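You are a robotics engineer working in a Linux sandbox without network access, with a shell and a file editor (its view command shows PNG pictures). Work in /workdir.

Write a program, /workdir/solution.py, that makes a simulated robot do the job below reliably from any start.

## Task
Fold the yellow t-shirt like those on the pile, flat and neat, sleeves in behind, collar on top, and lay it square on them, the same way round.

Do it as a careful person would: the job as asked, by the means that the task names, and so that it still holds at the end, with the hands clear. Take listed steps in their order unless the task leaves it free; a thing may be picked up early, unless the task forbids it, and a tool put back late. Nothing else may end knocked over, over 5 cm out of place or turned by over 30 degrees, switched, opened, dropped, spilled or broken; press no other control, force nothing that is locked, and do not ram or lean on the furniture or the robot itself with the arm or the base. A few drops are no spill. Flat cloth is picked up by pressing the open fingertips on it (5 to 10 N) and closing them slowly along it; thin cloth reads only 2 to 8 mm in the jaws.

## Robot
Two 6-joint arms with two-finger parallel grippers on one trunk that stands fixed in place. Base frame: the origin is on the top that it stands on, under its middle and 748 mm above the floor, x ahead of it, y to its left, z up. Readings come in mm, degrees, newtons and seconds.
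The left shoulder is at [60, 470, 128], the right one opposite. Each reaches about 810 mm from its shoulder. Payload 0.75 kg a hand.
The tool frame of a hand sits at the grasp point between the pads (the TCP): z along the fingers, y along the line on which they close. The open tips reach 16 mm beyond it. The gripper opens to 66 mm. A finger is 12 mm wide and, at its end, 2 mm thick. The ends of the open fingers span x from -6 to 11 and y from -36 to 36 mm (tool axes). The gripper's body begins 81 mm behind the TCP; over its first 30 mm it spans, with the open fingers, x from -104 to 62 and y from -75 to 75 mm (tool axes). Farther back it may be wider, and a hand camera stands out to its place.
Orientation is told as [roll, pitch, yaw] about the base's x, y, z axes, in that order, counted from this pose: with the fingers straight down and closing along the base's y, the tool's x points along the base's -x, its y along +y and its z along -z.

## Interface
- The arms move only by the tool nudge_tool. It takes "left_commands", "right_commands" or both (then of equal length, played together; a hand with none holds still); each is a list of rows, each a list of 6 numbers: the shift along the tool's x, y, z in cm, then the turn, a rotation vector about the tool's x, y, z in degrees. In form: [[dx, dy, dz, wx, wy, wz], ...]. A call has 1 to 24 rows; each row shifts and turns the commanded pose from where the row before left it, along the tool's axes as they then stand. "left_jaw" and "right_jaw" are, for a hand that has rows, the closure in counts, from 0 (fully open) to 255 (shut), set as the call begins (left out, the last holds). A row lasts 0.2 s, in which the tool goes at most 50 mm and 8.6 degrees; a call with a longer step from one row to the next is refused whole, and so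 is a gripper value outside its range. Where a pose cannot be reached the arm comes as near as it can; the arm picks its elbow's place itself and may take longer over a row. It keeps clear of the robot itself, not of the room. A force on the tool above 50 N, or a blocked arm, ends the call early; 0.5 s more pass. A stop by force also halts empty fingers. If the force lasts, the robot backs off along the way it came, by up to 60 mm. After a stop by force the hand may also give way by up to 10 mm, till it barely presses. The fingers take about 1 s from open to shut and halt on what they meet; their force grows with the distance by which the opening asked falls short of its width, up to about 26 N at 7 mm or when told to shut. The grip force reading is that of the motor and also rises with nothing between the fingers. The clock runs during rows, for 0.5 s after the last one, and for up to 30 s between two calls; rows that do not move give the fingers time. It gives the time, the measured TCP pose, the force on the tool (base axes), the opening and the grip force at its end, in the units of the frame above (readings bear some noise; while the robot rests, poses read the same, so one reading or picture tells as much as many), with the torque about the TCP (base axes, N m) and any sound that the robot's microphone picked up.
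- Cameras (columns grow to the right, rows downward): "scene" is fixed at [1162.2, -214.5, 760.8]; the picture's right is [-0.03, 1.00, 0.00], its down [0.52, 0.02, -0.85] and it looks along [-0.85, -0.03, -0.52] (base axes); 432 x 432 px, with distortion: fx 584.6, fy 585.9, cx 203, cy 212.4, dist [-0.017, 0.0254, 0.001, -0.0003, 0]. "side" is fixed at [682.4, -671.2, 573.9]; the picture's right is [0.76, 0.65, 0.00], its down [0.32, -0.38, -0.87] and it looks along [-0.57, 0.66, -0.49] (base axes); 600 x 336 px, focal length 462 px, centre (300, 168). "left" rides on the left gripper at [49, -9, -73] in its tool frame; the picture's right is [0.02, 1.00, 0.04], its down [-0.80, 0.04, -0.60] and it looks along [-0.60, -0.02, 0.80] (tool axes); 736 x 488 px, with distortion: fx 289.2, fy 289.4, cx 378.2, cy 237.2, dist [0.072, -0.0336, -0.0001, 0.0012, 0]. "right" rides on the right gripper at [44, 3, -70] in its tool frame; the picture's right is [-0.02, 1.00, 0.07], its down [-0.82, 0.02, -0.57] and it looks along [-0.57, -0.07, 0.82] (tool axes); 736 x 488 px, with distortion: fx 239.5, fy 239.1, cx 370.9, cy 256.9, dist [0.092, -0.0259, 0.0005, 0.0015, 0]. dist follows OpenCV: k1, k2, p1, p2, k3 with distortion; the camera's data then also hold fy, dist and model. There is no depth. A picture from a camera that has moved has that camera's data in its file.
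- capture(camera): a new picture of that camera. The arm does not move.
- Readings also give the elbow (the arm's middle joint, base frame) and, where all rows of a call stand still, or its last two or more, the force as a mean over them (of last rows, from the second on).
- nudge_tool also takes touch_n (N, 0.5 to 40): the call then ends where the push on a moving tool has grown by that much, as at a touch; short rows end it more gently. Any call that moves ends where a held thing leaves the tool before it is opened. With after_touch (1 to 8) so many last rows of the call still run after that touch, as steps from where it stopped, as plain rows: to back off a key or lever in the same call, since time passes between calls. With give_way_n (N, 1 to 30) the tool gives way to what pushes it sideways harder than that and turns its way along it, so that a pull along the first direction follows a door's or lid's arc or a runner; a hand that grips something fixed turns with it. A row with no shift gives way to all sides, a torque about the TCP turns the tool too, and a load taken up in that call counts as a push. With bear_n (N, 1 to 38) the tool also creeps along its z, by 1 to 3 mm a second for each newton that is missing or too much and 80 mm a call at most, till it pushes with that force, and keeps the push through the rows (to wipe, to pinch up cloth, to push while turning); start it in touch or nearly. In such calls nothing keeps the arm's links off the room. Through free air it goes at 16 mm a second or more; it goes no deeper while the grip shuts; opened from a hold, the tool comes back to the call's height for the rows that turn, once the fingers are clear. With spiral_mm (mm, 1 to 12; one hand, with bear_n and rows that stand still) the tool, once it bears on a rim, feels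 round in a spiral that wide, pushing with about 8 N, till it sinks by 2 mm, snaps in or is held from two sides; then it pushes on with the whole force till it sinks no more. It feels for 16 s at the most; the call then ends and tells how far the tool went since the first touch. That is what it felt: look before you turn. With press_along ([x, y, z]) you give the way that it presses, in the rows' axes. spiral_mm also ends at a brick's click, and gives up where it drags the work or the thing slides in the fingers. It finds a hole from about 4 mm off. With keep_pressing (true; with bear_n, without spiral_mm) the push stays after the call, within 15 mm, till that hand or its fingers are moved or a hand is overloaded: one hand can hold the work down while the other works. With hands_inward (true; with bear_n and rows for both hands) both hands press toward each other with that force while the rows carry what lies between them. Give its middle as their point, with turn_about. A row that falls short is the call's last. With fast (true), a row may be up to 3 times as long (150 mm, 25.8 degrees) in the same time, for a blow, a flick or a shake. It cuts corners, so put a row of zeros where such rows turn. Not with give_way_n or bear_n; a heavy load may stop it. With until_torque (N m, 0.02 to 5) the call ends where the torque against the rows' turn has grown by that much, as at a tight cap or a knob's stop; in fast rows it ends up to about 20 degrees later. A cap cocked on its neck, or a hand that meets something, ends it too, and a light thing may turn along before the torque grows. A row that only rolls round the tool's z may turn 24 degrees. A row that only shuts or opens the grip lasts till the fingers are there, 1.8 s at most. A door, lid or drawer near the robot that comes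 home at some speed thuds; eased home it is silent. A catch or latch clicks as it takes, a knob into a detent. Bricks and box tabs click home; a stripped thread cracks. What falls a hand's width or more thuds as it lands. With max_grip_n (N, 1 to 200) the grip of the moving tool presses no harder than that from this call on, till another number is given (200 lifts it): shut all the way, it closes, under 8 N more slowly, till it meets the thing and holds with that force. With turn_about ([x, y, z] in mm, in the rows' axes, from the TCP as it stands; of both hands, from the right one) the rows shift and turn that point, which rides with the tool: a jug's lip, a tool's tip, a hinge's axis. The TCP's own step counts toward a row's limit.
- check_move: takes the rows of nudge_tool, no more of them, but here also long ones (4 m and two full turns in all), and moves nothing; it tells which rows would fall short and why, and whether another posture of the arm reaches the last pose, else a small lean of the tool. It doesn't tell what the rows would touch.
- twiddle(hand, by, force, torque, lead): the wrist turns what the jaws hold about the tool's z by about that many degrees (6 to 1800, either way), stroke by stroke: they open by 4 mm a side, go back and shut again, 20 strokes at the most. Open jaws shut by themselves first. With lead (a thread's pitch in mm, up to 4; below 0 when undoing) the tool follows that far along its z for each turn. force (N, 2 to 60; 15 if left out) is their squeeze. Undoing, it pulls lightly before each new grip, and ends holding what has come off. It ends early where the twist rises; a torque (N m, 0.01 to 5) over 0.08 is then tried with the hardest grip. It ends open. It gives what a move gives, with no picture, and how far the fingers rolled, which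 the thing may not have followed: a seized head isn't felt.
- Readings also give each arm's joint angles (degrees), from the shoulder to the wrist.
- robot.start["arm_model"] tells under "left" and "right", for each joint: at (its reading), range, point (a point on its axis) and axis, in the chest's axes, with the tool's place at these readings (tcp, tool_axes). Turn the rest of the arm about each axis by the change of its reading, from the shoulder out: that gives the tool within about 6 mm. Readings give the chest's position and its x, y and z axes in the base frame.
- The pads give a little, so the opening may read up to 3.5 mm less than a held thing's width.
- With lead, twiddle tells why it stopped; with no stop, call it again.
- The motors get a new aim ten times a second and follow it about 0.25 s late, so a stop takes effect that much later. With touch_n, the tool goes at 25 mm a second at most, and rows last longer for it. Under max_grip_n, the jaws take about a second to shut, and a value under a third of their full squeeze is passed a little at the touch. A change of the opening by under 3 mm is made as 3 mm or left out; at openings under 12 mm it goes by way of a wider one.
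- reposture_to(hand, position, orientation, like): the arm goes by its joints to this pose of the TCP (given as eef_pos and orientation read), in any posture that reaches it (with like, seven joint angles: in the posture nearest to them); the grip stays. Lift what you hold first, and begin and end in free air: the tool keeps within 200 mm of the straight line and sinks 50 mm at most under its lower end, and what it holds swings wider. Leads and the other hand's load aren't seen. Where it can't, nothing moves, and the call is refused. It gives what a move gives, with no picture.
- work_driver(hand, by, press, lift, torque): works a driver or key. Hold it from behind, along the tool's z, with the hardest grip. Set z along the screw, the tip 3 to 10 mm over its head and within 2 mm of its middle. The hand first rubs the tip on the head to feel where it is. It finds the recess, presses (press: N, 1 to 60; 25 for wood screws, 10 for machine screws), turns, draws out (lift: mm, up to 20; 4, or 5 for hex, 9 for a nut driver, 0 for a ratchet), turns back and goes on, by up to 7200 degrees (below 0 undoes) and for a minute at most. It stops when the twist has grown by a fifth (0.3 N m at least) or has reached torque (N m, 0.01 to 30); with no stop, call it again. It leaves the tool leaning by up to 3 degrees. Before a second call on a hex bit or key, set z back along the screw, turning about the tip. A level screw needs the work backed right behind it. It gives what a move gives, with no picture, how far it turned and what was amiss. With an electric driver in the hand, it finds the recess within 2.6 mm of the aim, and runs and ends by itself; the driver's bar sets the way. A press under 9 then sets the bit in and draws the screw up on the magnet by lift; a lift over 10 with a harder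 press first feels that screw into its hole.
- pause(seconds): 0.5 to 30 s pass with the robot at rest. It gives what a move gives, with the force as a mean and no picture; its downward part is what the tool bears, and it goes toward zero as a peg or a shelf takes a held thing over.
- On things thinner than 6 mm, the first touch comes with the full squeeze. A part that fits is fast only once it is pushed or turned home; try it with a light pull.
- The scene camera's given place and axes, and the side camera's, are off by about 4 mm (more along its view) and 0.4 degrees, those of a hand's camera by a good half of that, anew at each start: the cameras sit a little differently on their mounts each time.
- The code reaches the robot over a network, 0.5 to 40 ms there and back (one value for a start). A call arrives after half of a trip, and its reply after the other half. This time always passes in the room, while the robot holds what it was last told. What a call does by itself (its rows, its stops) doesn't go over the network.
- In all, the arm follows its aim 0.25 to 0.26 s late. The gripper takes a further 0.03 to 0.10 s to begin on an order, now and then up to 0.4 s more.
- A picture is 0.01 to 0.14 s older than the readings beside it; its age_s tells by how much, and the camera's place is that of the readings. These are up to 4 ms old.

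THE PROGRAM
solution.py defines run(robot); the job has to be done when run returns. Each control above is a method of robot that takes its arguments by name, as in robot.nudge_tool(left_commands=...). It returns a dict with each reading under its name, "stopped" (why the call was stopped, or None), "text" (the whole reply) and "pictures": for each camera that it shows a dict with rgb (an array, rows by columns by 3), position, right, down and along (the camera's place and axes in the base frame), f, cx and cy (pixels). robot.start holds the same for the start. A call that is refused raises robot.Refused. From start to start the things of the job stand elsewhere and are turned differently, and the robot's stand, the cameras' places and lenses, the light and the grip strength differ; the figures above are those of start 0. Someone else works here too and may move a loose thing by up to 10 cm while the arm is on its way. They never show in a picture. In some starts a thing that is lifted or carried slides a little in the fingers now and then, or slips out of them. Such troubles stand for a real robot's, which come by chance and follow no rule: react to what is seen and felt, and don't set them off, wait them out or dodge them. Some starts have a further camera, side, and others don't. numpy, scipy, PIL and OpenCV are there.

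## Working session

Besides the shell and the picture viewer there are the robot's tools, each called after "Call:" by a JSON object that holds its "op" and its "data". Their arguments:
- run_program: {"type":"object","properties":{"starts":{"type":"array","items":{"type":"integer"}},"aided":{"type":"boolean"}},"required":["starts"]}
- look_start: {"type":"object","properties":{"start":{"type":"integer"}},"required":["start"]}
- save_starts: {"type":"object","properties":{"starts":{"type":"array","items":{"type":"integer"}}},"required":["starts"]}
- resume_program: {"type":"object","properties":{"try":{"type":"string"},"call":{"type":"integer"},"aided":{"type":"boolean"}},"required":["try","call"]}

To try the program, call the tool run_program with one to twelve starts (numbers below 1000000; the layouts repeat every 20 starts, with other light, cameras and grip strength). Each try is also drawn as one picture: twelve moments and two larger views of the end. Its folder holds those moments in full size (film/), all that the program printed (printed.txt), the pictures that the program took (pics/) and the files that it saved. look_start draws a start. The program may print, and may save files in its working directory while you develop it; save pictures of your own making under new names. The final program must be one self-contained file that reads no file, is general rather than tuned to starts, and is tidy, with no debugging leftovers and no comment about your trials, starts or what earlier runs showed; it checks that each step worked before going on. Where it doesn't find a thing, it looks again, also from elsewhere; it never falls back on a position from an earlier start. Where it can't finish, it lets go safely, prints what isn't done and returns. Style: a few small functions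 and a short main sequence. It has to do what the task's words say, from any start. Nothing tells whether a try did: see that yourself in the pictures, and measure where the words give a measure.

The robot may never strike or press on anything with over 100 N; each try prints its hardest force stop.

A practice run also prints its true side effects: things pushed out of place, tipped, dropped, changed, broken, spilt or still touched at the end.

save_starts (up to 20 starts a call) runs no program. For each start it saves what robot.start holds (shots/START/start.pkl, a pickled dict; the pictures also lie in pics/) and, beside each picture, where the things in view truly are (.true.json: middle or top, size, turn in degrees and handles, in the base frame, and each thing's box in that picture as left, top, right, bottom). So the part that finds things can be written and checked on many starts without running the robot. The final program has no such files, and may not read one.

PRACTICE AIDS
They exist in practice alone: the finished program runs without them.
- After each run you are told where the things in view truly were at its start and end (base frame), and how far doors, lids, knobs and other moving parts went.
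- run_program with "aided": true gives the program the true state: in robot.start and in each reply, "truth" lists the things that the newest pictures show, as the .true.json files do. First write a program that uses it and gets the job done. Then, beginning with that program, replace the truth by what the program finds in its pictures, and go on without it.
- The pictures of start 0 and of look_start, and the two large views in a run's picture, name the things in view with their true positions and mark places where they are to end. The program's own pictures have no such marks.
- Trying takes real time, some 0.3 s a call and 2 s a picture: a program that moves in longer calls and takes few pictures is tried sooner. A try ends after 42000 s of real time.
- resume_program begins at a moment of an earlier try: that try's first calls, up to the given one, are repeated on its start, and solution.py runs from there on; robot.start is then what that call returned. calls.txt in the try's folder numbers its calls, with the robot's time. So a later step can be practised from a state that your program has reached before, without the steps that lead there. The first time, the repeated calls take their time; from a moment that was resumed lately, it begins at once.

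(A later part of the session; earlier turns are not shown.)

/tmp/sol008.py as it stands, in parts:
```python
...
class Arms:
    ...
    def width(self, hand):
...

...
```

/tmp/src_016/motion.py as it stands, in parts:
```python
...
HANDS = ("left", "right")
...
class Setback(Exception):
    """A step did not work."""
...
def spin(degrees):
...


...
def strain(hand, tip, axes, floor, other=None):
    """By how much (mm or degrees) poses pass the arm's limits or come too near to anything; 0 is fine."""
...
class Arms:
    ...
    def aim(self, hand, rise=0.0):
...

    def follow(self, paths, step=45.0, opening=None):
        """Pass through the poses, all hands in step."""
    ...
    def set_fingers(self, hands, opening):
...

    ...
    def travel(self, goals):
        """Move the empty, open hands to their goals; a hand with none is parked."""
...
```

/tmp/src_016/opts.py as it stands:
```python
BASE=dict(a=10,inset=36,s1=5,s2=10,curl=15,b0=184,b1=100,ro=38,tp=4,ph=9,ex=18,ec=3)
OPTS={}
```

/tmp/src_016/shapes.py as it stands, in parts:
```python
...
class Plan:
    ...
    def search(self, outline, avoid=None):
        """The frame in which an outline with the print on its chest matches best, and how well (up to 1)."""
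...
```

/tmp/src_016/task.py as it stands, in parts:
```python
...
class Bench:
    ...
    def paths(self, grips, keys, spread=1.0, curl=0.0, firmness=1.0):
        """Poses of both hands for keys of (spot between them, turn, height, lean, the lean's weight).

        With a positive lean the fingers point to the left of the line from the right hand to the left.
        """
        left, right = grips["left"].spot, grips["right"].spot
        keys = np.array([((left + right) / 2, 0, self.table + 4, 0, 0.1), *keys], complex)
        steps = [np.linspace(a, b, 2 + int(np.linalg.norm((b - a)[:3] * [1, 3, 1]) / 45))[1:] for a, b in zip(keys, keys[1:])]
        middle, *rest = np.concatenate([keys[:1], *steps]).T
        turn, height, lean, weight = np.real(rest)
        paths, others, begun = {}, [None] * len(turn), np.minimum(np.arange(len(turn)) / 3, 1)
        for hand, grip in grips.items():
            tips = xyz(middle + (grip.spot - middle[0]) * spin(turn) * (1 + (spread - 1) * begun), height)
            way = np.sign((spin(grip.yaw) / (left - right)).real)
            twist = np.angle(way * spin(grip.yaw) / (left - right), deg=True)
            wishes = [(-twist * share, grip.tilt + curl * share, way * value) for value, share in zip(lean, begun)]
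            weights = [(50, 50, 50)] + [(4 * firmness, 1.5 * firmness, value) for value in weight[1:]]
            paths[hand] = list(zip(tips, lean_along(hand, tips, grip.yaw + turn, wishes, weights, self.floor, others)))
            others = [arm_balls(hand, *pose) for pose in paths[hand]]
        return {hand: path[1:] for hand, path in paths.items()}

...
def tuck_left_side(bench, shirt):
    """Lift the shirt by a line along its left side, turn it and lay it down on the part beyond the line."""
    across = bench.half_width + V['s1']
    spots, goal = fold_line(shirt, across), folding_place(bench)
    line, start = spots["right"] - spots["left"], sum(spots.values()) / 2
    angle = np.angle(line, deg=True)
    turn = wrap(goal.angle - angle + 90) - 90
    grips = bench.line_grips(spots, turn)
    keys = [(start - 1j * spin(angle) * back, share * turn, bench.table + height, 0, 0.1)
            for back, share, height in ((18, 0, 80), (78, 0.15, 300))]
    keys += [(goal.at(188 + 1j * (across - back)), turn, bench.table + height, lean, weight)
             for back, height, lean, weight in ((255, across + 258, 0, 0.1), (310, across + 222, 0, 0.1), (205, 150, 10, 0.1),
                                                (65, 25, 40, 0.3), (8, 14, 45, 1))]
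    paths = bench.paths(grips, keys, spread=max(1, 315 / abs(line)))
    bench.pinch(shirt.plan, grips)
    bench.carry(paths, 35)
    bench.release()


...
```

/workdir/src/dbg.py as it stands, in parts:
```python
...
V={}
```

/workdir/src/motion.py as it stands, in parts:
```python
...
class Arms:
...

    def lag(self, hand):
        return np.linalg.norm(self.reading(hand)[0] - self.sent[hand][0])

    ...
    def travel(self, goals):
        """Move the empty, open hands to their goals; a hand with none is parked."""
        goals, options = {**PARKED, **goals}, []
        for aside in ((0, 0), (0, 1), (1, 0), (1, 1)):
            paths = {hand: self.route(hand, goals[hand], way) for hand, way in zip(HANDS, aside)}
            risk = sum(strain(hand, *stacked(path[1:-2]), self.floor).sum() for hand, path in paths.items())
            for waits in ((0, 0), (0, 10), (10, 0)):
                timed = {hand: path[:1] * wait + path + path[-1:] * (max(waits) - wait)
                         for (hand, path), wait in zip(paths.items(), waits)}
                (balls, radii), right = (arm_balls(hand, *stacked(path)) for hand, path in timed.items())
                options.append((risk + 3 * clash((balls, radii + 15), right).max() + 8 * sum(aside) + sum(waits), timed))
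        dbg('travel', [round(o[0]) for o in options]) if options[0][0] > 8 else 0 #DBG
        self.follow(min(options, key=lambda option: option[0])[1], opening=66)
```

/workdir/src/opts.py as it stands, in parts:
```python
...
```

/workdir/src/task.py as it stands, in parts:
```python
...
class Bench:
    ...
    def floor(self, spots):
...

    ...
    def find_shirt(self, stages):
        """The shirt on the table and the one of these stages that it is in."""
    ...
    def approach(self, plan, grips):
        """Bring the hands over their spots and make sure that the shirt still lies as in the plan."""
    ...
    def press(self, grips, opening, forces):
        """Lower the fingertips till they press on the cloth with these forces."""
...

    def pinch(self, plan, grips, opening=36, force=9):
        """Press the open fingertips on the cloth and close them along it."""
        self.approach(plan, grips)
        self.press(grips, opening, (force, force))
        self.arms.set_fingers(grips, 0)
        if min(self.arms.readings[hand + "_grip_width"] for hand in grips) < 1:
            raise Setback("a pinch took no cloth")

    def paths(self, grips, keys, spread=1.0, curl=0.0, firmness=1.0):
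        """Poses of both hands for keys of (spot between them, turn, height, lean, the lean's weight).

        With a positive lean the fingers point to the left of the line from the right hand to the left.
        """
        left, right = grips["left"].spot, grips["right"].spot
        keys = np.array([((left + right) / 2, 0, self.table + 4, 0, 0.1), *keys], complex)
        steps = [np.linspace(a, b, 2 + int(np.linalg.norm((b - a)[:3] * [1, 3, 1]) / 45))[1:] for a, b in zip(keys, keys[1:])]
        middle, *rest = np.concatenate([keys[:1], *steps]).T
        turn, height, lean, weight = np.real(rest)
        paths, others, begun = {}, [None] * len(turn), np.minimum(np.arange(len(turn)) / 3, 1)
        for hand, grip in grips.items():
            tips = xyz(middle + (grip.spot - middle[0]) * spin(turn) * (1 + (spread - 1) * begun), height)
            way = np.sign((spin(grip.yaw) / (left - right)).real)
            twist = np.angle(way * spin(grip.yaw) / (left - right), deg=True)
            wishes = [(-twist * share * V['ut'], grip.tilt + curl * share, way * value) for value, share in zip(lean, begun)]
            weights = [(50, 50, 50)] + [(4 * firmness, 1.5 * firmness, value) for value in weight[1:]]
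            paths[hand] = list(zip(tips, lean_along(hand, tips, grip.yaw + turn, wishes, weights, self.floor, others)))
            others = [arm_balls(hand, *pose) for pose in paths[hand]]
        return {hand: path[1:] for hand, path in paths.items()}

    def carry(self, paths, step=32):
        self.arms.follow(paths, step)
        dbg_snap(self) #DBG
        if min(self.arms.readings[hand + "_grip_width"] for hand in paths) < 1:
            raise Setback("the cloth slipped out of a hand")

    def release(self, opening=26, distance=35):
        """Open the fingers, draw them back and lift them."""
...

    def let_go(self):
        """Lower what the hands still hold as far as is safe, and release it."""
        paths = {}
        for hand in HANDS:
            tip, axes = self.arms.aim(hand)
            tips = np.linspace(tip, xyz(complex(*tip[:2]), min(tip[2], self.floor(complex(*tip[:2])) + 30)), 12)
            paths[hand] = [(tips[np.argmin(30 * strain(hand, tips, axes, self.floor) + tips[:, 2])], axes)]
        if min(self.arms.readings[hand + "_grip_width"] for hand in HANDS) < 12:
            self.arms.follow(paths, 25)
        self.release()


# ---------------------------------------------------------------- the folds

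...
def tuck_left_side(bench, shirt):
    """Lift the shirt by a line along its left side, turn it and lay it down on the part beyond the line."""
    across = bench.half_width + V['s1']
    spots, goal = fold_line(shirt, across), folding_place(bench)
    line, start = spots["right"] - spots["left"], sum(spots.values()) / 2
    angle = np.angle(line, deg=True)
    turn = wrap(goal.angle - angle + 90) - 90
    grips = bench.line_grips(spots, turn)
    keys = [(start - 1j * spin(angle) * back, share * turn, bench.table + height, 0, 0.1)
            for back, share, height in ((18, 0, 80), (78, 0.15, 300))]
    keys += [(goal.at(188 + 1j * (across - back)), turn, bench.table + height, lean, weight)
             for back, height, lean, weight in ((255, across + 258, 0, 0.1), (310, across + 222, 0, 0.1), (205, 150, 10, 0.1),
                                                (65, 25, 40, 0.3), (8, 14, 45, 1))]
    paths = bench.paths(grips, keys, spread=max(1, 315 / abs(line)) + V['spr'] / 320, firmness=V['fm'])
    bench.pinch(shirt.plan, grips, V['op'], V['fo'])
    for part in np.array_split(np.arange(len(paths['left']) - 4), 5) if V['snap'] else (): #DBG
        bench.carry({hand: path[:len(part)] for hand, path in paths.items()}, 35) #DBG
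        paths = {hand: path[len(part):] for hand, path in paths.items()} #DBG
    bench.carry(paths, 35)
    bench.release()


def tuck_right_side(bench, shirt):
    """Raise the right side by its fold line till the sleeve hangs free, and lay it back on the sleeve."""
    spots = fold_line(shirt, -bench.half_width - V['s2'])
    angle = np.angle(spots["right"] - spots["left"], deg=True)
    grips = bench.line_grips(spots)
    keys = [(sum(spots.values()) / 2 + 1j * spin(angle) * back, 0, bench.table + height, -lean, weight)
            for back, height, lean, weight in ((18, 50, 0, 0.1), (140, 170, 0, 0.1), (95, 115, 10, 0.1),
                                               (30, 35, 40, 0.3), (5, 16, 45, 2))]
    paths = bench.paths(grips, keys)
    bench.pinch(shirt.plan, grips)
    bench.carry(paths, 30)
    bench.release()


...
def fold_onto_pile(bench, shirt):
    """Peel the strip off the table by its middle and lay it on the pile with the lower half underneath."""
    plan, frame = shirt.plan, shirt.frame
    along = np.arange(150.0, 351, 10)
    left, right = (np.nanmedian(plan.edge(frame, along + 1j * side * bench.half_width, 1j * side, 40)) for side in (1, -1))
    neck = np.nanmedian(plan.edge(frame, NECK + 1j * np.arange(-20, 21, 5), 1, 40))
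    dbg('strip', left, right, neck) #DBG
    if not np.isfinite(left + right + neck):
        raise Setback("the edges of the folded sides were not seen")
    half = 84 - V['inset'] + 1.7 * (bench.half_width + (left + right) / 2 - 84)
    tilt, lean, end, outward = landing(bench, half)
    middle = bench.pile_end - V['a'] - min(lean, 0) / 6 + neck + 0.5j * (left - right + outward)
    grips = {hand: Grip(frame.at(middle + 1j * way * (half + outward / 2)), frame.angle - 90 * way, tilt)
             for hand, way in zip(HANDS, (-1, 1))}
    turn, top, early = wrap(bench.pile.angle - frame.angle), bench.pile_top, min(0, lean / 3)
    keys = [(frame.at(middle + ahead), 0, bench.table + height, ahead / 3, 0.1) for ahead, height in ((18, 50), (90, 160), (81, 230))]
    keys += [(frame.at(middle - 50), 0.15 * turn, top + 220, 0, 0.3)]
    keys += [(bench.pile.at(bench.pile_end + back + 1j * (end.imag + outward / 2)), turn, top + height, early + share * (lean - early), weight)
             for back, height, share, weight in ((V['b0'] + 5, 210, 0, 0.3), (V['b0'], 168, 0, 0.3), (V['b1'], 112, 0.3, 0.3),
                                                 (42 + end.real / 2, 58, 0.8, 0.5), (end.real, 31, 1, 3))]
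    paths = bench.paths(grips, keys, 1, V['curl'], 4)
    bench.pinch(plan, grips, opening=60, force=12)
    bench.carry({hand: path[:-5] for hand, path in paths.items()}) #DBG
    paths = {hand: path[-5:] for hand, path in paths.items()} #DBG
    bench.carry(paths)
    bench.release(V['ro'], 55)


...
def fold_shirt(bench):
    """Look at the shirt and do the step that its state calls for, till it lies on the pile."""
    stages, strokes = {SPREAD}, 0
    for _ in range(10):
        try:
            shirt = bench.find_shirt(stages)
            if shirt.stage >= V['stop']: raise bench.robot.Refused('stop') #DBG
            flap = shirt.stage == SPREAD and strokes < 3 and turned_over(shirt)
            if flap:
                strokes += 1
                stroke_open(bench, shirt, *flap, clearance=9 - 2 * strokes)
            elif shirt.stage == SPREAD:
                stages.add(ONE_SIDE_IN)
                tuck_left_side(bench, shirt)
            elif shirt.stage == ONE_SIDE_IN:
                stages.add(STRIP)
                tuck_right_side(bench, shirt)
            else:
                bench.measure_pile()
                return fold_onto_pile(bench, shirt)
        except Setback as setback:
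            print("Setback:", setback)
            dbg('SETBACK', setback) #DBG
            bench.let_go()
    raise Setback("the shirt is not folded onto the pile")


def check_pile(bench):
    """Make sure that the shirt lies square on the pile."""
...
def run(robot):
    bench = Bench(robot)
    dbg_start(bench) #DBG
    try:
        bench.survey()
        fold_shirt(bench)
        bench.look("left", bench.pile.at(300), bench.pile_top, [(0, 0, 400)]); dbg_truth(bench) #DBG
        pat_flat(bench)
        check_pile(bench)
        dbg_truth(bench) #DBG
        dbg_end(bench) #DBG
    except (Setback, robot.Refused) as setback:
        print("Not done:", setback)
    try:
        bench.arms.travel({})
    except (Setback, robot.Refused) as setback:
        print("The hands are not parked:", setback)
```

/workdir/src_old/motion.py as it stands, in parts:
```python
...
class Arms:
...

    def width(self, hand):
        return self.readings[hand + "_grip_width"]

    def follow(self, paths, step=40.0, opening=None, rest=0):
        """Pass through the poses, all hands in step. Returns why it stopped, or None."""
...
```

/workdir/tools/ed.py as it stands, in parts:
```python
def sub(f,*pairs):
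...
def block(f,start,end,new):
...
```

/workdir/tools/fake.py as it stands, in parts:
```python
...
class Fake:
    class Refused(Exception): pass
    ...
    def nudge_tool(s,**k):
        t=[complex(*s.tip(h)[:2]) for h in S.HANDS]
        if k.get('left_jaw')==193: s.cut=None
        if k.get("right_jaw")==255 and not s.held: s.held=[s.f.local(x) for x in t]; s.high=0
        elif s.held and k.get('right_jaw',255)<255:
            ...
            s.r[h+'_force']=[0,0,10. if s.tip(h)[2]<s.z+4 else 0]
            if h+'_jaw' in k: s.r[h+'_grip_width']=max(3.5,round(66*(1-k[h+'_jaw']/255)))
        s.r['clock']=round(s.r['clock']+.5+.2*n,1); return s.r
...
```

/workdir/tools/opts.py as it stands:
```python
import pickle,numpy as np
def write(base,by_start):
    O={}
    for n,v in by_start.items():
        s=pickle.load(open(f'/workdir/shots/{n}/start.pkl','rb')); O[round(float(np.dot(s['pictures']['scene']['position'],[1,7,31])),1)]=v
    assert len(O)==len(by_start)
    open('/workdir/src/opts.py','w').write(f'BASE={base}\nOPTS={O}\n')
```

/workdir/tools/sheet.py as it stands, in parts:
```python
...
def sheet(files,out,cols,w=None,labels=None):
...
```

Call:
{"op": "run_program", "data": {"starts": [181,201,221,241,261,281,195,215,235,193,213,233], "aided": true}}

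```text
start 181: the program ran to its end; ended at 155 s after 76 calls; force stops 0; side effects: none; picture: runs/018_start181/film.png
truly, at the start (base frame, mm): yellow t-shirt middle [353.0, -143.0, -6.0], its own corners (two of the hem, then the upper outer ends) [[99.0, -159.0, -7.0], [292.0, -390.0, -6.0], [578.0, -255.0, -5.0], [282.0, 98.0, -5.0]], the middle of its top edge [491.0, -27.0, -7.0], 100% lying open; folded yellow t-shirt middle [168.0, 196.0, 42.0], turned 132.0 degrees; folded yellow t-shirt middle [171.0, 190.0, 22.0], turned 133.0 degrees; folded yellow t-shirt middle [170.0, 200.0, 1.0], turned 131.0 degrees
truly, at the end (base frame, mm): yellow t-shirt middle [287.0, -151.0, -3.0], its own corners (two of the hem, then the upper outer ends) [[416.0, 15.0, -7.0], [229.0, 81.0, 2.0], [63.0, -187.0, -1.0], [365.0, -278.0, -7.0]], the middle of its top edge [260.0, -328.0, -7.0], 79% lying open; folded yellow t-shirt middle [168.0, 196.0, 42.0], turned 132.0 degrees; folded yellow t-shirt middle [171.0, 190.0, 22.0], turned 133.0 degrees; folded yellow t-shirt middle [170.0, 200.0, 1.0], turned 131.0 degrees
Not done: stop

start 201: the program ran to its end; ended at 147 s after 62 calls; force stops 0; side effects: none; picture: runs/018_start201/film.png
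truly, at the start (base frame, mm): yellow t-shirt middle [352.0, -143.0, -6.0], its own corners (two of the hem, then the upper outer ends) [[99.0, -159.0, -7.0], [292.0, -390.0, -6.0], [578.0, -255.0, -5.0], [282.0, 98.0, -5.0]], the middle of its top edge [491.0, -27.0, -7.0], 100% lying open; folded yellow t-shirt middle [168.0, 196.0, 42.0], turned 132.0 degrees; folded yellow t-shirt middle [171.0, 190.0, 22.0], turned 133.0 degrees; folded yellow t-shirt middle [170.0, 200.0, 1.0], turned 131.0 degrees
truly, at the end (base frame, mm): yellow t-shirt middle [321.0, -157.0, -4.0], its own corners (two of the hem, then the upper outer ends) [[418.0, 23.0, -7.0], [262.0, 70.0, -7.0], [104.0, -203.0, -3.0], [276.0, -257.0, -7.0]], the middle of its top edge [305.0, -336.0, -7.0], 76% lying open; folded yellow t-shirt middle [168.0, 196.0, 42.0], turned 132.0 degrees; folded yellow t-shirt middle [171.0, 190.0, 22.0], turned 133.0 degrees; folded yellow t-shirt middle [170.0, 200.0, 1.0], turned 131.0 degrees
Not done: stop

start 221: the program ran to its end; ended at 159 s after 67 calls; force stops 0; side effects: none; picture: runs/018_start221/film.png
truly, at the start (base frame, mm): yellow t-shirt middle [353.0, -143.0, -6.0], its own corners (two of the hem, then the upper outer ends) [[99.0, -159.0, -7.0], [292.0, -390.0, -6.0], [578.0, -255.0, -5.0], [282.0, 98.0, -5.0]], the middle of its top edge [491.0, -27.0, -7.0], 100% lying open; folded yellow t-shirt middle [168.0, 196.0, 42.0], turned 132.0 degrees; folded yellow t-shirt middle [171.0, 190.0, 22.0], turned 133.0 degrees; folded yellow t-shirt middle [170.0, 200.0, 1.0], turned 131.0 degrees
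truly, at the end (base frame, mm): yellow t-shirt middle [284.0, -153.0, -4.0], its own corners (two of the hem, then the upper outer ends) [[402.0, 15.0, -7.0], [223.0, 75.0, -3.0], [67.0, -198.0, -6.0], [241.0, -241.0, -8.0]], the middle of its top edge [266.0, -329.0, -7.0], 77% lying open; folded yellow t-shirt middle [168.0, 196.0, 42.0], turned 132.0 degrees; folded yellow t-shirt middle [171.0, 190.0, 22.0], turned 133.0 degrees; folded yellow t-shirt middle [170.0, 200.0, 1.0], turned 131.0 degrees
Not done: stop

start 241: the program ran to its end; ended at 160 s after 66 calls; force stops 0; side effects: none; picture: runs/018_start241/film.png
truly, at the start (base frame, mm): yellow t-shirt middle [352.0, -143.0, -6.0], its own corners (two of the hem, then the upper outer ends) [[99.0, -159.0, -7.0], [292.0, -390.0, -6.0], [578.0, -255.0, -5.0], [282.0, 98.0, -5.0]], the middle of its top edge [491.0, -27.0, -7.0], 100% lying open; folded yellow t-shirt middle [168.0, 196.0, 42.0], turned 132.0 degrees; folded yellow t-shirt middle [171.0, 190.0, 22.0], turned 133.0 degrees; folded yellow t-shirt middle [170.0, 200.0, 1.0], turned 131.0 degrees
truly, at the end (base frame, mm): yellow t-shirt middle [307.0, -160.0, 0.0], its own corners (two of the hem, then the upper outer ends) [[418.0, 12.0, -7.0], [278.0, 11.0, -3.0], [112.0, -187.0, -1.0], [290.0, -236.0, -7.0]], the middle of its top edge [295.0, -339.0, -7.0], 73% lying open; folded yellow t-shirt middle [168.0, 196.0, 42.0], turned 132.0 degrees; folded yellow t-shirt middle [171.0, 190.0, 22.0], turned 133.0 degrees; folded yellow t-shirt middle [170.0, 200.0, 1.0], turned 131.0 degrees
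Not done: stop

start 261: the program ran to its end; ended at 155 s after 65 calls; force stops 0; side effects: none; picture: runs/018_start261/film.png
truly, at the start (base frame, mm): yellow t-shirt middle [352.0, -143.0, -6.0], its own corners (two of the hem, then the upper outer ends) [[99.0, -159.0, -7.0], [292.0, -390.0, -6.0], [578.0, -255.0, -5.0], [282.0, 98.0, -5.0]], the middle of its top edge [491.0, -27.0, -7.0], 100% lying open; folded yellow t-shirt middle [168.0, 196.0, 42.0], turned 132.0 degrees; folded yellow t-shirt middle [171.0, 190.0, 22.0], turned 133.0 degrees; folded yellow t-shirt middle [170.0, 200.0, 1.0], turned 131.0 degrees
truly, at the end (base frame, mm): yellow t-shirt middle [319.0, -154.0, -4.0], its own corners (two of the hem, then the upper outer ends) [[451.0, 13.0, -7.0], [266.0, 77.0, -7.0], [98.0, -188.0, -2.0], [275.0, -249.0, -7.0]], the middle of its top edge [291.0, -331.0, -7.0], 79% lying open; folded yellow t-shirt middle [168.0, 196.0, 42.0], turned 132.0 degrees; folded yellow t-shirt middle [171.0, 190.0, 22.0], turned 133.0 degrees; folded yellow t-shirt middle [170.0, 200.0, 1.0], turned 131.0 degrees
Not done: stop

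start 281: the program ran to its end; ended at 141 s after 60 calls; force stops 0; side effects: none; picture: runs/018_start281/film.png
truly, at the start (base frame, mm): yellow t-shirt middle [353.0, -143.0, -6.0], its own corners (two of the hem, then the upper outer ends) [[99.0, -159.0, -7.0], [292.0, -390.0, -6.0], [578.0, -255.0, -5.0], [282.0, 98.0, -5.0]], the middle of its top edge [491.0, -27.0, -7.0], 100% lying open; folded yellow t-shirt middle [168.0, 196.0, 42.0], turned 132.0 degrees; folded yellow t-shirt middle [171.0, 190.0, 22.0], turned 133.0 degrees; folded yellow t-shirt middle [170.0, 200.0, 1.0], turned 131.0 degrees
truly, at the end (base frame, mm): yellow t-shirt middle [297.0, -158.0, -1.0], its own corners (two of the hem, then the upper outer ends) [[416.0, 13.0, -7.0], [242.0, 25.0, 0.0], [109.0, -164.0, -7.0], [289.0, -240.0, -8.0]], the middle of its top edge [274.0, -326.0, -7.0], 74% lying open; folded yellow t-shirt middle [168.0, 196.0, 42.0], turned 132.0 degrees; folded yellow t-shirt middle [171.0, 190.0, 22.0], turned 133.0 degrees; folded yellow t-shirt middle [170.0, 200.0, 1.0], turned 131.0 degrees
Not done: stop

start 195: the program ran to its end; ended at 147 s after 75 calls; force stops 0; side effects: none; picture: runs/018_start195/film.png
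truly, at the start (base frame, mm): yellow t-shirt middle [334.0, -138.0, -6.0], its own corners (two of the hem, then the upper outer ends) [[92.0, -151.0, -8.0], [278.0, -386.0, -7.0], [356.0, -171.0, 6.0], [285.0, 101.0, -7.0]], the middle of its top edge [487.0, -35.0, -8.0], 92% lying open; folded yellow t-shirt middle [140.0, 198.0, 41.0], turned 131.0 degrees; folded yellow t-shirt middle [145.0, 192.0, 21.0], turned 133.0 degrees; folded yellow t-shirt middle [143.0, 201.0, 1.0], turned 130.0 degrees
truly, at the end (base frame, mm): yellow t-shirt middle [346.0, -114.0, -4.0], its own corners (two of the hem, then the upper outer ends) [[440.0, 70.0, -8.0], [260.0, 108.0, -3.0], [135.0, -175.0, 0.0], [313.0, -220.0, -8.0]], the middle of its top edge [347.0, -293.0, -8.0], 78% lying open; folded yellow t-shirt middle [140.0, 198.0, 41.0], turned 131.0 degrees; folded yellow t-shirt middle [145.0, 192.0, 21.0], turned 133.0 degrees; folded yellow t-shirt middle [143.0, 201.0, 1.0], turned 130.0 degrees
Not done: stop

start 215: the program ran to its end; ended at 155 s after 66 calls; force stops 0; side effects: none; picture: runs/018_start215/film.png
truly, at the start (base frame, mm): yellow t-shirt middle [334.0, -138.0, -6.0], its own corners (two of the hem, then the upper outer ends) [[92.0, -151.0, -8.0], [278.0, -386.0, -7.0], [356.0, -171.0, 6.0], [285.0, 101.0, -7.0]], the middle of its top edge [487.0, -35.0, -8.0], 92% lying open; folded yellow t-shirt middle [140.0, 198.0, 41.0], turned 131.0 degrees; folded yellow t-shirt middle [145.0, 192.0, 21.0], turned 133.0 degrees; folded yellow t-shirt middle [143.0, 201.0, 1.0], turned 130.0 degrees
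truly, at the end (base frame, mm): yellow t-shirt middle [287.0, -140.0, -5.0], its own corners (two of the hem, then the upper outer ends) [[373.0, 50.0, -6.0], [189.0, 75.0, -8.0], [78.0, -210.0, -1.0], [260.0, -235.0, -8.0]], the middle of its top edge [293.0, -319.0, -8.0], 77% lying open; folded yellow t-shirt middle [140.0, 198.0, 41.0], turned 131.0 degrees; folded yellow t-shirt middle [145.0, 192.0, 21.0], turned 133.0 degrees; folded yellow t-shirt middle [143.0, 201.0, 1.0], turned 130.0 degrees
Not done: stop

start 235: the program ran to its end; ended at 161 s after 67 calls; force stops 0; side effects: none; picture: runs/018_start235/film.png
truly, at the start (base frame, mm): yellow t-shirt middle [334.0, -138.0, -6.0], its own corners (two of the hem, then the upper outer ends) [[92.0, -151.0, -8.0], [278.0, -386.0, -7.0], [356.0, -171.0, 6.0], [285.0, 101.0, -7.0]], the middle of its top edge [487.0, -35.0, -8.0], 92% lying open; folded yellow t-shirt middle [140.0, 198.0, 41.0], turned 131.0 degrees; folded yellow t-shirt middle [145.0, 192.0, 21.0], turned 133.0 degrees; folded yellow t-shirt middle [143.0, 201.0, 1.0], turned 130.0 degrees
truly, at the end (base frame, mm): yellow t-shirt middle [329.0, -121.0, 1.0], its own corners (two of the hem, then the upper outer ends) [[409.0, 61.0, -8.0], [263.0, 66.0, -8.0], [145.0, -160.0, 1.0], [312.0, -211.0, -6.0]], the middle of its top edge [342.0, -294.0, -8.0], 71% lying open; folded yellow t-shirt middle [140.0, 198.0, 41.0], turned 131.0 degrees; folded yellow t-shirt middle [145.0, 192.0, 21.0], turned 133.0 degrees; folded yellow t-shirt middle [143.0, 201.0, 1.0], turned 130.0 degrees
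Not done: stop

start 193: the program ran to its end; ended at 159 s after 68 calls; force stops 0; side effects: none; picture: runs/018_start193/film.png
truly, at the start (base frame, mm): yellow t-shirt middle [338.0, -126.0, -6.0], its own corners (two of the hem, then the upper outer ends) [[83.0, -143.0, -6.0], [271.0, -233.0, 1.0], [558.0, -250.0, -7.0], [272.0, 112.0, -6.0]], the middle of its top edge [477.0, -20.0, -7.0], 96% lying open; folded yellow t-shirt middle [100.0, 198.0, 42.0], turned 108.0 degrees; folded yellow t-shirt middle [103.0, 195.0, 21.0], turned 109.0 degrees; folded yellow t-shirt middle [106.0, 203.0, 1.0], turned 107.0 degrees
truly, at the end (base frame, mm): yellow t-shirt middle [311.0, -97.0, -4.0], its own corners (two of the hem, then the upper outer ends) [[364.0, 96.0, -7.0], [208.0, 105.0, -7.0], [111.0, -192.0, -4.0], [282.0, -202.0, -8.0]], the middle of its top edge [340.0, -274.0, -7.0], 76% lying open; folded yellow t-shirt middle [100.0, 198.0, 42.0], turned 108.0 degrees; folded yellow t-shirt middle [103.0, 195.0, 21.0], turned 109.0 degrees; folded yellow t-shirt middle [106.0, 203.0, 1.0], turned 107.0 degrees
Not done: stop

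start 213: the program ran to its end; ended at 222 s after 102 calls; force stops 0; side effects: none; picture: runs/018_start213/film.png
truly, at the start (base frame, mm): yellow t-shirt middle [338.0, -126.0, -6.0], its own corners (two of the hem, then the upper outer ends) [[83.0, -143.0, -6.0], [271.0, -233.0, 1.0], [558.0, -250.0, -7.0], [272.0, 112.0, -6.0]], the middle of its top edge [477.0, -20.0, -7.0], 96% lying open; folded yellow t-shirt middle [100.0, 198.0, 42.0], turned 108.0 degrees; folded yellow t-shirt middle [103.0, 195.0, 21.0], turned 109.0 degrees; folded yellow t-shirt middle [106.0, 203.0, 1.0], turned 107.0 degrees
truly, at the end (base frame, mm): yellow t-shirt middle [345.0, -114.0, -5.0], its own corners (two of the hem, then the upper outer ends) [[96.0, -136.0, -7.0], [282.0, -222.0, 1.0], [568.0, -211.0, -8.0], [297.0, 104.0, -8.0]], the middle of its top edge [468.0, 5.0, -5.0], 89% lying open; folded yellow t-shirt middle [100.0, 198.0, 42.0], turned 108.0 degrees; folded yellow t-shirt middle [103.0, 195.0, 21.0], turned 109.0 degrees; folded yellow t-shirt middle [106.0, 203.0, 1.0], turned 107.0 degrees
Setback: a pinch took no cloth
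Setback: a pinch took no cloth
Setback: a pinch took no cloth
Setback: an arm did not get where it was sent
Not done: stopped in row 1 (left hand): the arm was blocked (arm near the other arm); the commanded pose is now the measured one

start 233: the program ran to its end; ended at 545 s after 234 calls; force stops 0; side effects: none; picture: runs/018_start233/film.png
truly, at the start (base frame, mm): yellow t-shirt middle [338.0, -126.0, -6.0], its own corners (two of the hem, then the upper outer ends) [[83.0, -143.0, -6.0], [271.0, -233.0, 1.0], [558.0, -250.0, -7.0], [272.0, 111.0, -6.0]], the middle of its top edge [477.0, -20.0, -7.0], 96% lying open; folded yellow t-shirt middle [100.0, 198.0, 42.0], turned 108.0 degrees; folded yellow t-shirt middle [103.0, 195.0, 21.0], turned 109.0 degrees; folded yellow t-shirt middle [106.0, 203.0, 1.0], turned 107.0 degrees
truly, at the end (base frame, mm): yellow t-shirt middle [346.0, -106.0, -6.0], its own corners (two of the hem, then the upper outer ends) [[102.0, -120.0, -7.0], [283.0, -214.0, 1.0], [571.0, -212.0, -8.0], [270.0, 120.0, -8.0]], the middle of its top edge [476.0, 4.0, -7.0], 92% lying open; folded yellow t-shirt middle [100.0, 198.0, 42.0], turned 108.0 degrees; folded yellow t-shirt middle [103.0, 195.0, 21.0], turned 109.0 degrees; folded yellow t-shirt middle [106.0, 203.0, 1.0], turned 107.0 degrees
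Setback: a pinch took no cloth
Setback: a pinch took no cloth
Setback: a pinch took no cloth
Setback: a pinch took no cloth
Setback: a pinch took no cloth
Setback: a pinch took no cloth
Setback: a pinch took no cloth
Setback: a pinch took no cloth
Setback: a pinch took no cloth
Not done: the shirt is not folded onto the pile
```

```bash
cd /workdir && cat > tools/t1.py <<'EOF'
import sys,glob,re,cv2; sys.path.insert(0,'/workdir/tools')
from sheet import sheet
ims=[];L=[]
for d in sorted(glob.glob(f'/workdir/runs/{sys.argv[1]}_start*'),key=lambda d:(int(d.split('start')[1])%20,d)):
    T=open(d+'/log.txt').read().split('\n'); n=d.split('start')[1]
    ws=[re.findall(r'w (\d\.\d)',l) for l in T if re.search(r'w \d\.\d',l)]
    cl=[l for l in T if l.startswith('close')][-1]
    print(n,T[0][4:].ljust(20),re.findall(r'left:\[(.*?)\]',cl)[0],'w',*ws[0],'->',*ws[-1],[l for l in T if l.startswith('edges')][-1],[l for l in T if l.startswith('shirt')][-1][-10:])
    ims.append(cv2.imread(sorted(glob.glob(d+'/plan*_shirt.png'))[-1])); L.append(n+' '+T[0][4:])
sheet(ims,'/workdir/view/a.png',6,270,L)
EOF
python3 tools/t1.py 018; tail -22 runs/018_start213/log.txt | cut -c1-260; ls runs/018_start181/pics | grep -E 'scene.png|side.png'; python3 tools/sheet.py view/b.png 6 270 $(ls runs/018_start181/pics/*_scene.png | tail -6) $(ls runs/018_start195/pics/*_scene.png | tail -6)
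```

```text
181 snap1                (169,-193) 71.5 -30.0 0 w 5.3 4.8 -> 2.3 3.9 edges 1 (260,-5) [81.5 74.5 74.5]  [53. 81.]
201 op54 fo13            (165,-192) 71.6 -30.0 0 w 4.3 6.5 -> 3.7 3.1 edges 1 (259,-4) [67.5 71.5 83.5]  [51. 77.]
221 spr18                (166,-192) 71.8 -30.0 0 w 3.2 5.6 -> 2.4 3.2 edges 1 (258,-6) [74.5 71.5 78.5]  [52. 80.]
241 tw60 twc2000         (165,-192) 71.8 -30.0 0 w 2.5 4.7 -> 2.5 4.3 edges 1 (259,-9) [59.5 66.5 75.5]  [50. 78.]
261 ut0 fm4              (164,-191) 71.7 -30.0 0 w 3.7 6.0 -> 3.1 3.1 edges 1 (260,-3) [74.5 80.5 87.5]  [57. 85.]
281 rl16                 (165,-192) 51.8 -22.5 -12 w 2.0 2.5 -> 1.8 2.0 edges 1 (263,-9) [61.5 80.5 88.5]  [51. 76.]
193 op54 fo13 ut0        (152,-179) 70.4 -22.5 0 w 6.1 6.5 -> 2.9 3.2 edges 1 (260,-5) [68.5 69.5 75.5]  [50. 79.]
213 rl8                  (164,-174) 47.3 -22.5 -8 w 0.0 3.4 -> 0.0 3.9 edges 0 (268,-8)  [68. 62.]
233 rl16 op26 fo13       (356,14) 180 -30.0 0.00 w 0.0 6.0 -> 0.0 3.2 edges 0 (270,-8)  [65. 63.]
195 op54 fo13 snap1      (152,-190) 58.9 -30.0 0 w 7.5 4.1 -> 3.4 3.7 edges 1 (261,-4) [81.5 75.5 86.5]  [53. 83.]
215 spr18 op54 fo13      (155,-189) 58.9 -30.0 0 w 7.5 3.8 -> 3.2 3.5 edges 1 (262,-6) [79.5 79.5 82.5]  [55. 82.]
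235 tw60 twc2000 ut0     (151,-187) 278.8 22.5 0 w 2.3 5.7 -> 1.9 3.0 edges 1 (266,-10) [52.5 63.5 79.5]  [45. 73.]
line [(47,85) (366,35)]
place (321,-96) -90.0 31.3
cost 48.9
left leans [[0 -22 -7] [-7 -22 -30] [-7 -22 -45] [-7 -22 -37] [-7 -22 -37] [-7 0 -22] [-7 0 -15] [-7 -15 -15] [-7 -22 -15] [-7 -22 -22] [-7 -7 -22]] strain 0.00
right leans [[0 7 0] [0 7 15] [0 15 30] [0 7 15] [0 7 7] [0 7 7] [0 7 -15] [0 7 -15] [0 7 -15] [0 7 -37] [0 7 -37]] strain 0.00
travel [206 19 257 99 27 265 239 27 267 107 35 275]
[371] t201.4 l [ 164 -174   44] e [ 1 -3 20] 2 Fz 2.0 w 66.0 | r [ 281 -144  334] e [-2 -1 -2] 1 Fz -4.4 w 66.0 | 
[373] t205.1 l [ 164 -174   44] e [ 1 -3 19] 2 Fz 2.0 w 66.0 | r [421  22  44] e [ 0 -1 -2] 1 Fz -0.2 w 66.0 | 
close look 0.00 {left:[(164,-174) 47.3 -22.5 -8] right:[(421,22) 37.3 7.5 0]}
[384] t207.4 l [ 164 -174  -14] e [ 1 -1  7] 1 Fz 7.8 w 35.9 | r [421  22 -16] e [ 3  3 11] 1 Fz 13.1 w 35.9 | 
[426] t210.5 l [ 164 -174  -14] e [-3 -2  4] 1 Fz 4.9 w 0.0 | r [421  22 -16] e [ 6  0 11] 1 Fz 8.7 w 3.9 | 
SETBACK a pinch took no cloth
[432] t211.2 l [ 164 -174  -14] e [-3 -2  4] 1 Fz 5.0 w 0.0 | r [421  22 -16] e [ 6  0 11] 1 Fz 8.0 w 3.9 | 
[443] t212.5 l [ 164 -174    9] e [  1   5 -18] 1 Fz -0.3 w 26.0 | r [421  22   5] e [ 0 -1 -3] 1 Fz 0.0 w 25.7 | 
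[451] t213.9 l [ 170 -161   81] e [ -1   5 -33] 2 Fz -2.2 w 26.0 | r [417  19  80] e [ 2 -1 -1] 1 Fz 0.0 w 25.7 |  left hand out of reach, approached as far as the arm can: row 4 (row 4: the arm would meet the other arm; short by 4.0 mm and 0.0 degrees)
travel [237 233 155 160 249 170 267 279 163 168 295 178]
[452] t215.6 l [ 170 -161  115] e [  0   3 -48] 2 Fz -2.4 w 66.0 | r [417  19  80] e [ 2 -2 -5] 1 Fz 1.0 w 65.8 |  left hand out of reach, approached as far as the arm can: row 1 (row 1: the arm would meet the other arm; short by 20.0 mm and 0.0 degrees)
SETBACK an arm did not get where it was sent
[452] t216.3 l [ 169 -158   90] e [  0   1 -22] 0 Fz -1.4 w 26.8 | r [409   4  69] e [ 9 12  8] 5 Fz -0.5 w 26.0 | stopped in row 1 (left hand): the arm was blocked (arm near the other arm); the commanded pose is now the measured one
travel [146 231 156 169 253 179 200 271 165 178 294 188]
[453] t217.6 l [ 169 -157  107] e [  0   0 -25] 0 Fz -1.0 w 66.0 | r [419  16  79] e [  0   0 -12] 1 Fz 0.3 w 65.8 |  left hand out of reach, approached as far as the arm can: row 1 (row 1: the arm would meet the other arm; short by 28.0 mm and 0.0 degrees)
[456] t222.5 l [330 430 280] e [-1  3 -9] 2 Fz 1.5 w 66.0 | r [ 330 -520  280] e [ 0 -3 -7] 1 Fz 1.6 w 65.8 | 
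000_scene.png
000_side.png
066_scene.png
067_side.png
069_scene.png
070_side.png
072_scene.png
073_side.png
075_scene.png
076_side.png
078_scene.png
079_side.png
081_scene.png
082_side.png
```

View /workdir/view/a.png

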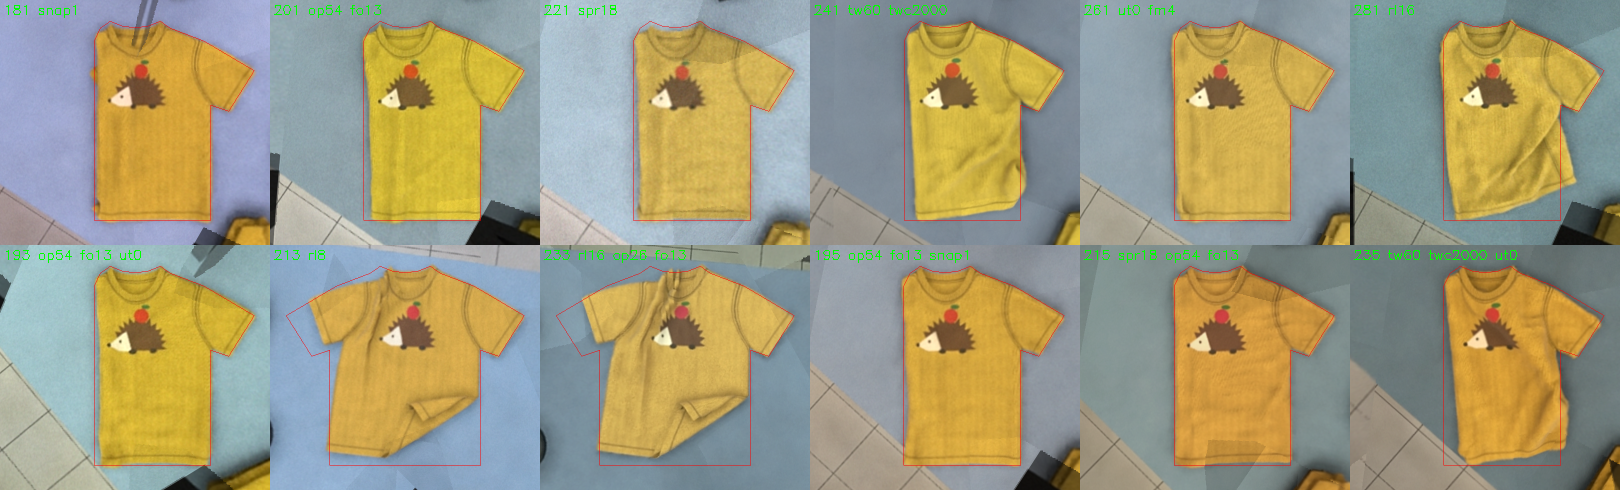

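View /workdir/view/b.png

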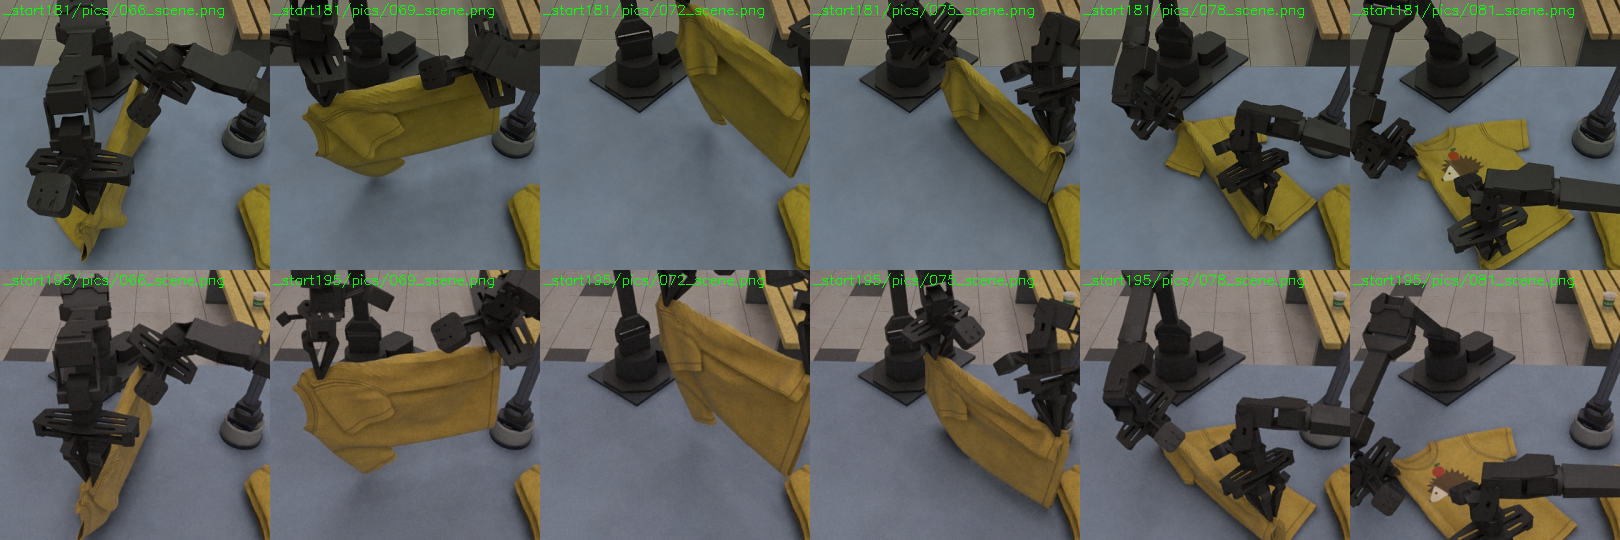

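```bash
cd /workdir && cat > tools/grips.py <<'EOF'
import sys,glob,re
for run in sys.argv[1:]:
  for d in sorted(glob.glob(f'/workdir/runs/{run}_start*')):
    out=[];cur=[]
    for l in open(d+'/log.txt'):
        if not l.startswith('['): continue
        w=re.findall(r'w (\d\.\d)',l)
        if w: cur.append('/'.join(w))
        elif cur: out.append(cur[0]+'>'+cur[-1]); cur=[]
    print(d.split('start')[1],*out,sep='  ')
EOF
python3 tools/grips.py 015 016
```

```text
140  7.0/7.2>3.2/3.2  4.9/6.1>2.6/3.2  7.0/7.0>6.1/6.4
142  8.0/7.0>3.0/3.2  3.5/6.8>3.5/3.5  7.5/5.8>2.0/3.0  7.0/6.8>6.5/6.0
143  2.1/3.6>2.1/3.3  5.7/3.6>2.7/3.6  6.0/6.6>4.5/6.0
144  7.1/5.3>3.4/4.3  6.2/7.4>3.1/3.4  8.1/7.4>7.1/6.5
145  5.0/3.1>3.1/3.0  4.3/5.5>4.0/3.1  7.3/7.9>6.6/6.8
146  4.8/6.4>4.4/3.0  6.2/3.5>3.7/3.5  6.7/7.4>6.0/6.4
148  2.1/2.9>2.1/2.5  5.2/6.5>3.1/5.7  7.6/3.6>3.1/3.6  5.0/3.6>2.7/3.6  6.3/4.8>5.2/4.6
149  4.1/3.2>4.0/3.2  5.6/7.7>2.3/3.1  6.1/7.6>4.9/7.0
154  5.5/3.3>4.6/3.3  2.4/4.8>2.2/3.3  6.8/7.0>5.5/6.4
157  3.4/8.4>3.4/3.0  5.7/3.4>3.4/3.0  7.2/6.8>6.5/6.5
159  6.4/5.3>3.2/3.0  2.3/4.4>2.3/3.9  5.1/6.9>4.1/6.2
256  3.3/3.3>3.3/3.0  3.3/4.0>3.3/3.6  6.3/6.6>5.6/5.9
161  3.9/6.0>1.8/3.0  7.8/3.9>3.6/3.6  6.9/4.8>6.3/4.5
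162  2.9/3.1>2.6/2.9  4.7/7.0>4.4/2.9  8.1/6.8>7.3/5.2
163  5.3/5.3>4.6/3.0  6.3/3.6>3.0/3.3  7.3/6.3>5.9/5.3
165  6.1/6.3>3.1/2.9  5.2/3.6>5.0/3.4  7.0/7.3>6.5/6.6
168  2.8/3.4>2.2/3.1  3.1/3.9>2.8/3.5  8.4/6.4>6.9/6.2
170  4.8/3.5>2.5/3.4  4.9/6.3>2.5/2.7  7.6/7.1>6.7/4.6
171  6.5/5.4>3.2/3.1  4.8/3.1>2.0/3.1  7.7/6.6>7.0/5.3
172  3.4/3.1>3.1/3.1  3.9/4.7>3.6/2.9  6.2/8.1>4.7/7.3
173  2.3/3.4>2.3/3.2  6.8/6.8>3.2/3.0  7.4/7.8>3.6/4.4
175  1.9/4.8>1.9/4.1  2.9/5.5>2.4/2.9  6.0/6.7>5.5/6.2
178  2.2/3.7>2.2/3.0  4.4/7.8>3.3/3.3  7.0/7.0>5.5/6.3
179  4.5/3.1>4.2/2.8  6.6/5.9>3.5/2.8  6.6/6.6>5.9/6.3
```

```bash
cd /workdir && cp /tmp/src_016/task.py src/task.py && cat > /tmp/e3.py <<'EOF'
exec(open('/workdir/tools/ed.py').read()); exec(open('/workdir/tools/opts.py').read())
block('task','    def pinch','    def paths','''    def pinch(self, plan, grips, opening, thickness):
        """Press the open fingertips on the cloth and close them along it; again and harder where they take too little."""
        self.approach(plan, grips)
        for force in (V['fo'], V['fo'] + 3, V['fo'] + 5):
            self.arms.set_fingers(grips, opening)
            self.press(grips, opening, (force, force))
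            self.arms.set_fingers(grips, 0)
            grips = {hand: grip for hand, grip in grips.items() if self.arms.width(hand) < thickness}
            if not grips:
                return
            opening = min(opening + 6, 66)
        if min(map(self.arms.width, grips)) < 1:
            raise Setback("a pinch took no cloth")

''')
sub('task','''            twist = np.angle(way * spin(grip.yaw) / (left - right), deg=True)
''','',"(-twist * share, grip","(0, grip",
 'min(self.arms.readings[hand + "_grip_width"] for hand in paths)','min(map(self.arms.width, paths))',
 '''spread=max(1, 315 / abs(line)))
    bench.pinch(shirt.plan, grips)
''','''spread=max(1, 315 / abs(line)) + V['spr'] / 320, firmness=V['fm'])
    bench.pinch(shirt.plan, grips, 54, 2.7)
''','''    paths = bench.paths(grips, keys)
    bench.pinch(shirt.plan, grips)
''','''    paths = bench.paths(grips, keys, spread=1 + V['sp2'] / 320)
    bench.pinch(shirt.plan, grips, V['op2'], 2.7)
''','bench.pinch(plan, grips, opening=60, force=12)',"bench.pinch(plan, grips, V['op3'], 5.4)",
"1j * (end.imag + outward / 2)","1j * (end.imag + outward / 2 + 3)",
'''        try:
            shirt = bench.find_shirt(stages)
''','''        try:
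            bench.let_go()
            shirt = bench.find_shirt(stages)
            if shirt.stage >= V['stop']: raise bench.robot.Refused('stop') #DBG
''','''#DBG
            bench.let_go()
''','''#DBG
''','''    try:
        bench.arms.travel({})''','''    try:
        bench.let_go()
        bench.arms.travel({})''')
block('task','    def let_go','# ---------------------------------------------------------------- the folds','''    def let_go(self):
        """Lower what the hands still hold as far as is safe, and release it."""
        if min(map(self.arms.width, HANDS)) < 12:
            paths = {}
            for hand in HANDS:
                tip, axes = self.arms.aim(hand)
                tips = tip - np.linspace(0, 1, 12)[:, None] * [0, 0, max(0, tip[2] - self.floor(complex(*tip[:2])) - 30)]
                paths[hand] = [(tips[np.argmin(30 * strain(hand, tips, axes, self.floor) + tips[:, 2])], axes)]
            self.arms.follow(paths, 25)
            self.release()


''')
sub('motion','''    def lag(self, hand):''','''    def width(self, hand):
        return self.readings[hand + "_grip_width"]

    def lag(self, hand):''','''timed = {hand: path[:1] * wait + path''','''timed = {hand: [self.aim(hand)] * wait + path''')
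write(dict(a=10,inset=36,s1=3.5,s2=8,curl=15,b0=184,b1=100,ro=38,tp=2,ph=9,ex=18,ec=3,spr=8,sp2=0,fm=2,op2=54,op3=64,fo=12,stop=9),
 {181:{},201:dict(op2=40),195:{},215:dict(sp2=8),193:{},213:dict(sp2=8),188:{},208:dict(sp2=8,op2=44),198:{},218:dict(sp2=8)})
EOF
python3 /tmp/e3.py && sed -i 's/max(3.5,round/max(6,round/' tools/fake.py && ./build.sh && (for n in 181 198 213 2; do python3 tools/fake.py $n & done; wait; grep -hE 'VAR|travel|SETB' /tmp/fake{181,198,213,2}/log.txt | cut -c1-200)
```

```text
996 solution.py
198 clock 276.2 cpu 31
2 clock 260.4 cpu 31
181 clock 260.5 cpu 32
213 clock 282.2 cpu 33
VAR 
travel [239 15 226 49 24 235 245 18 301 235 26 309]
VAR 
travel [44 54 54 52 62 62 52 62 62 60 70 70]
travel [236 18 250 16 26 258 266 26 280 156 34 288]
VAR sp28
travel [200 101 276 124 109 284 266 23 314 132 31 322]
VAR 
travel [92 43 12 8 51 20 154 18 198 16 26 206]
```

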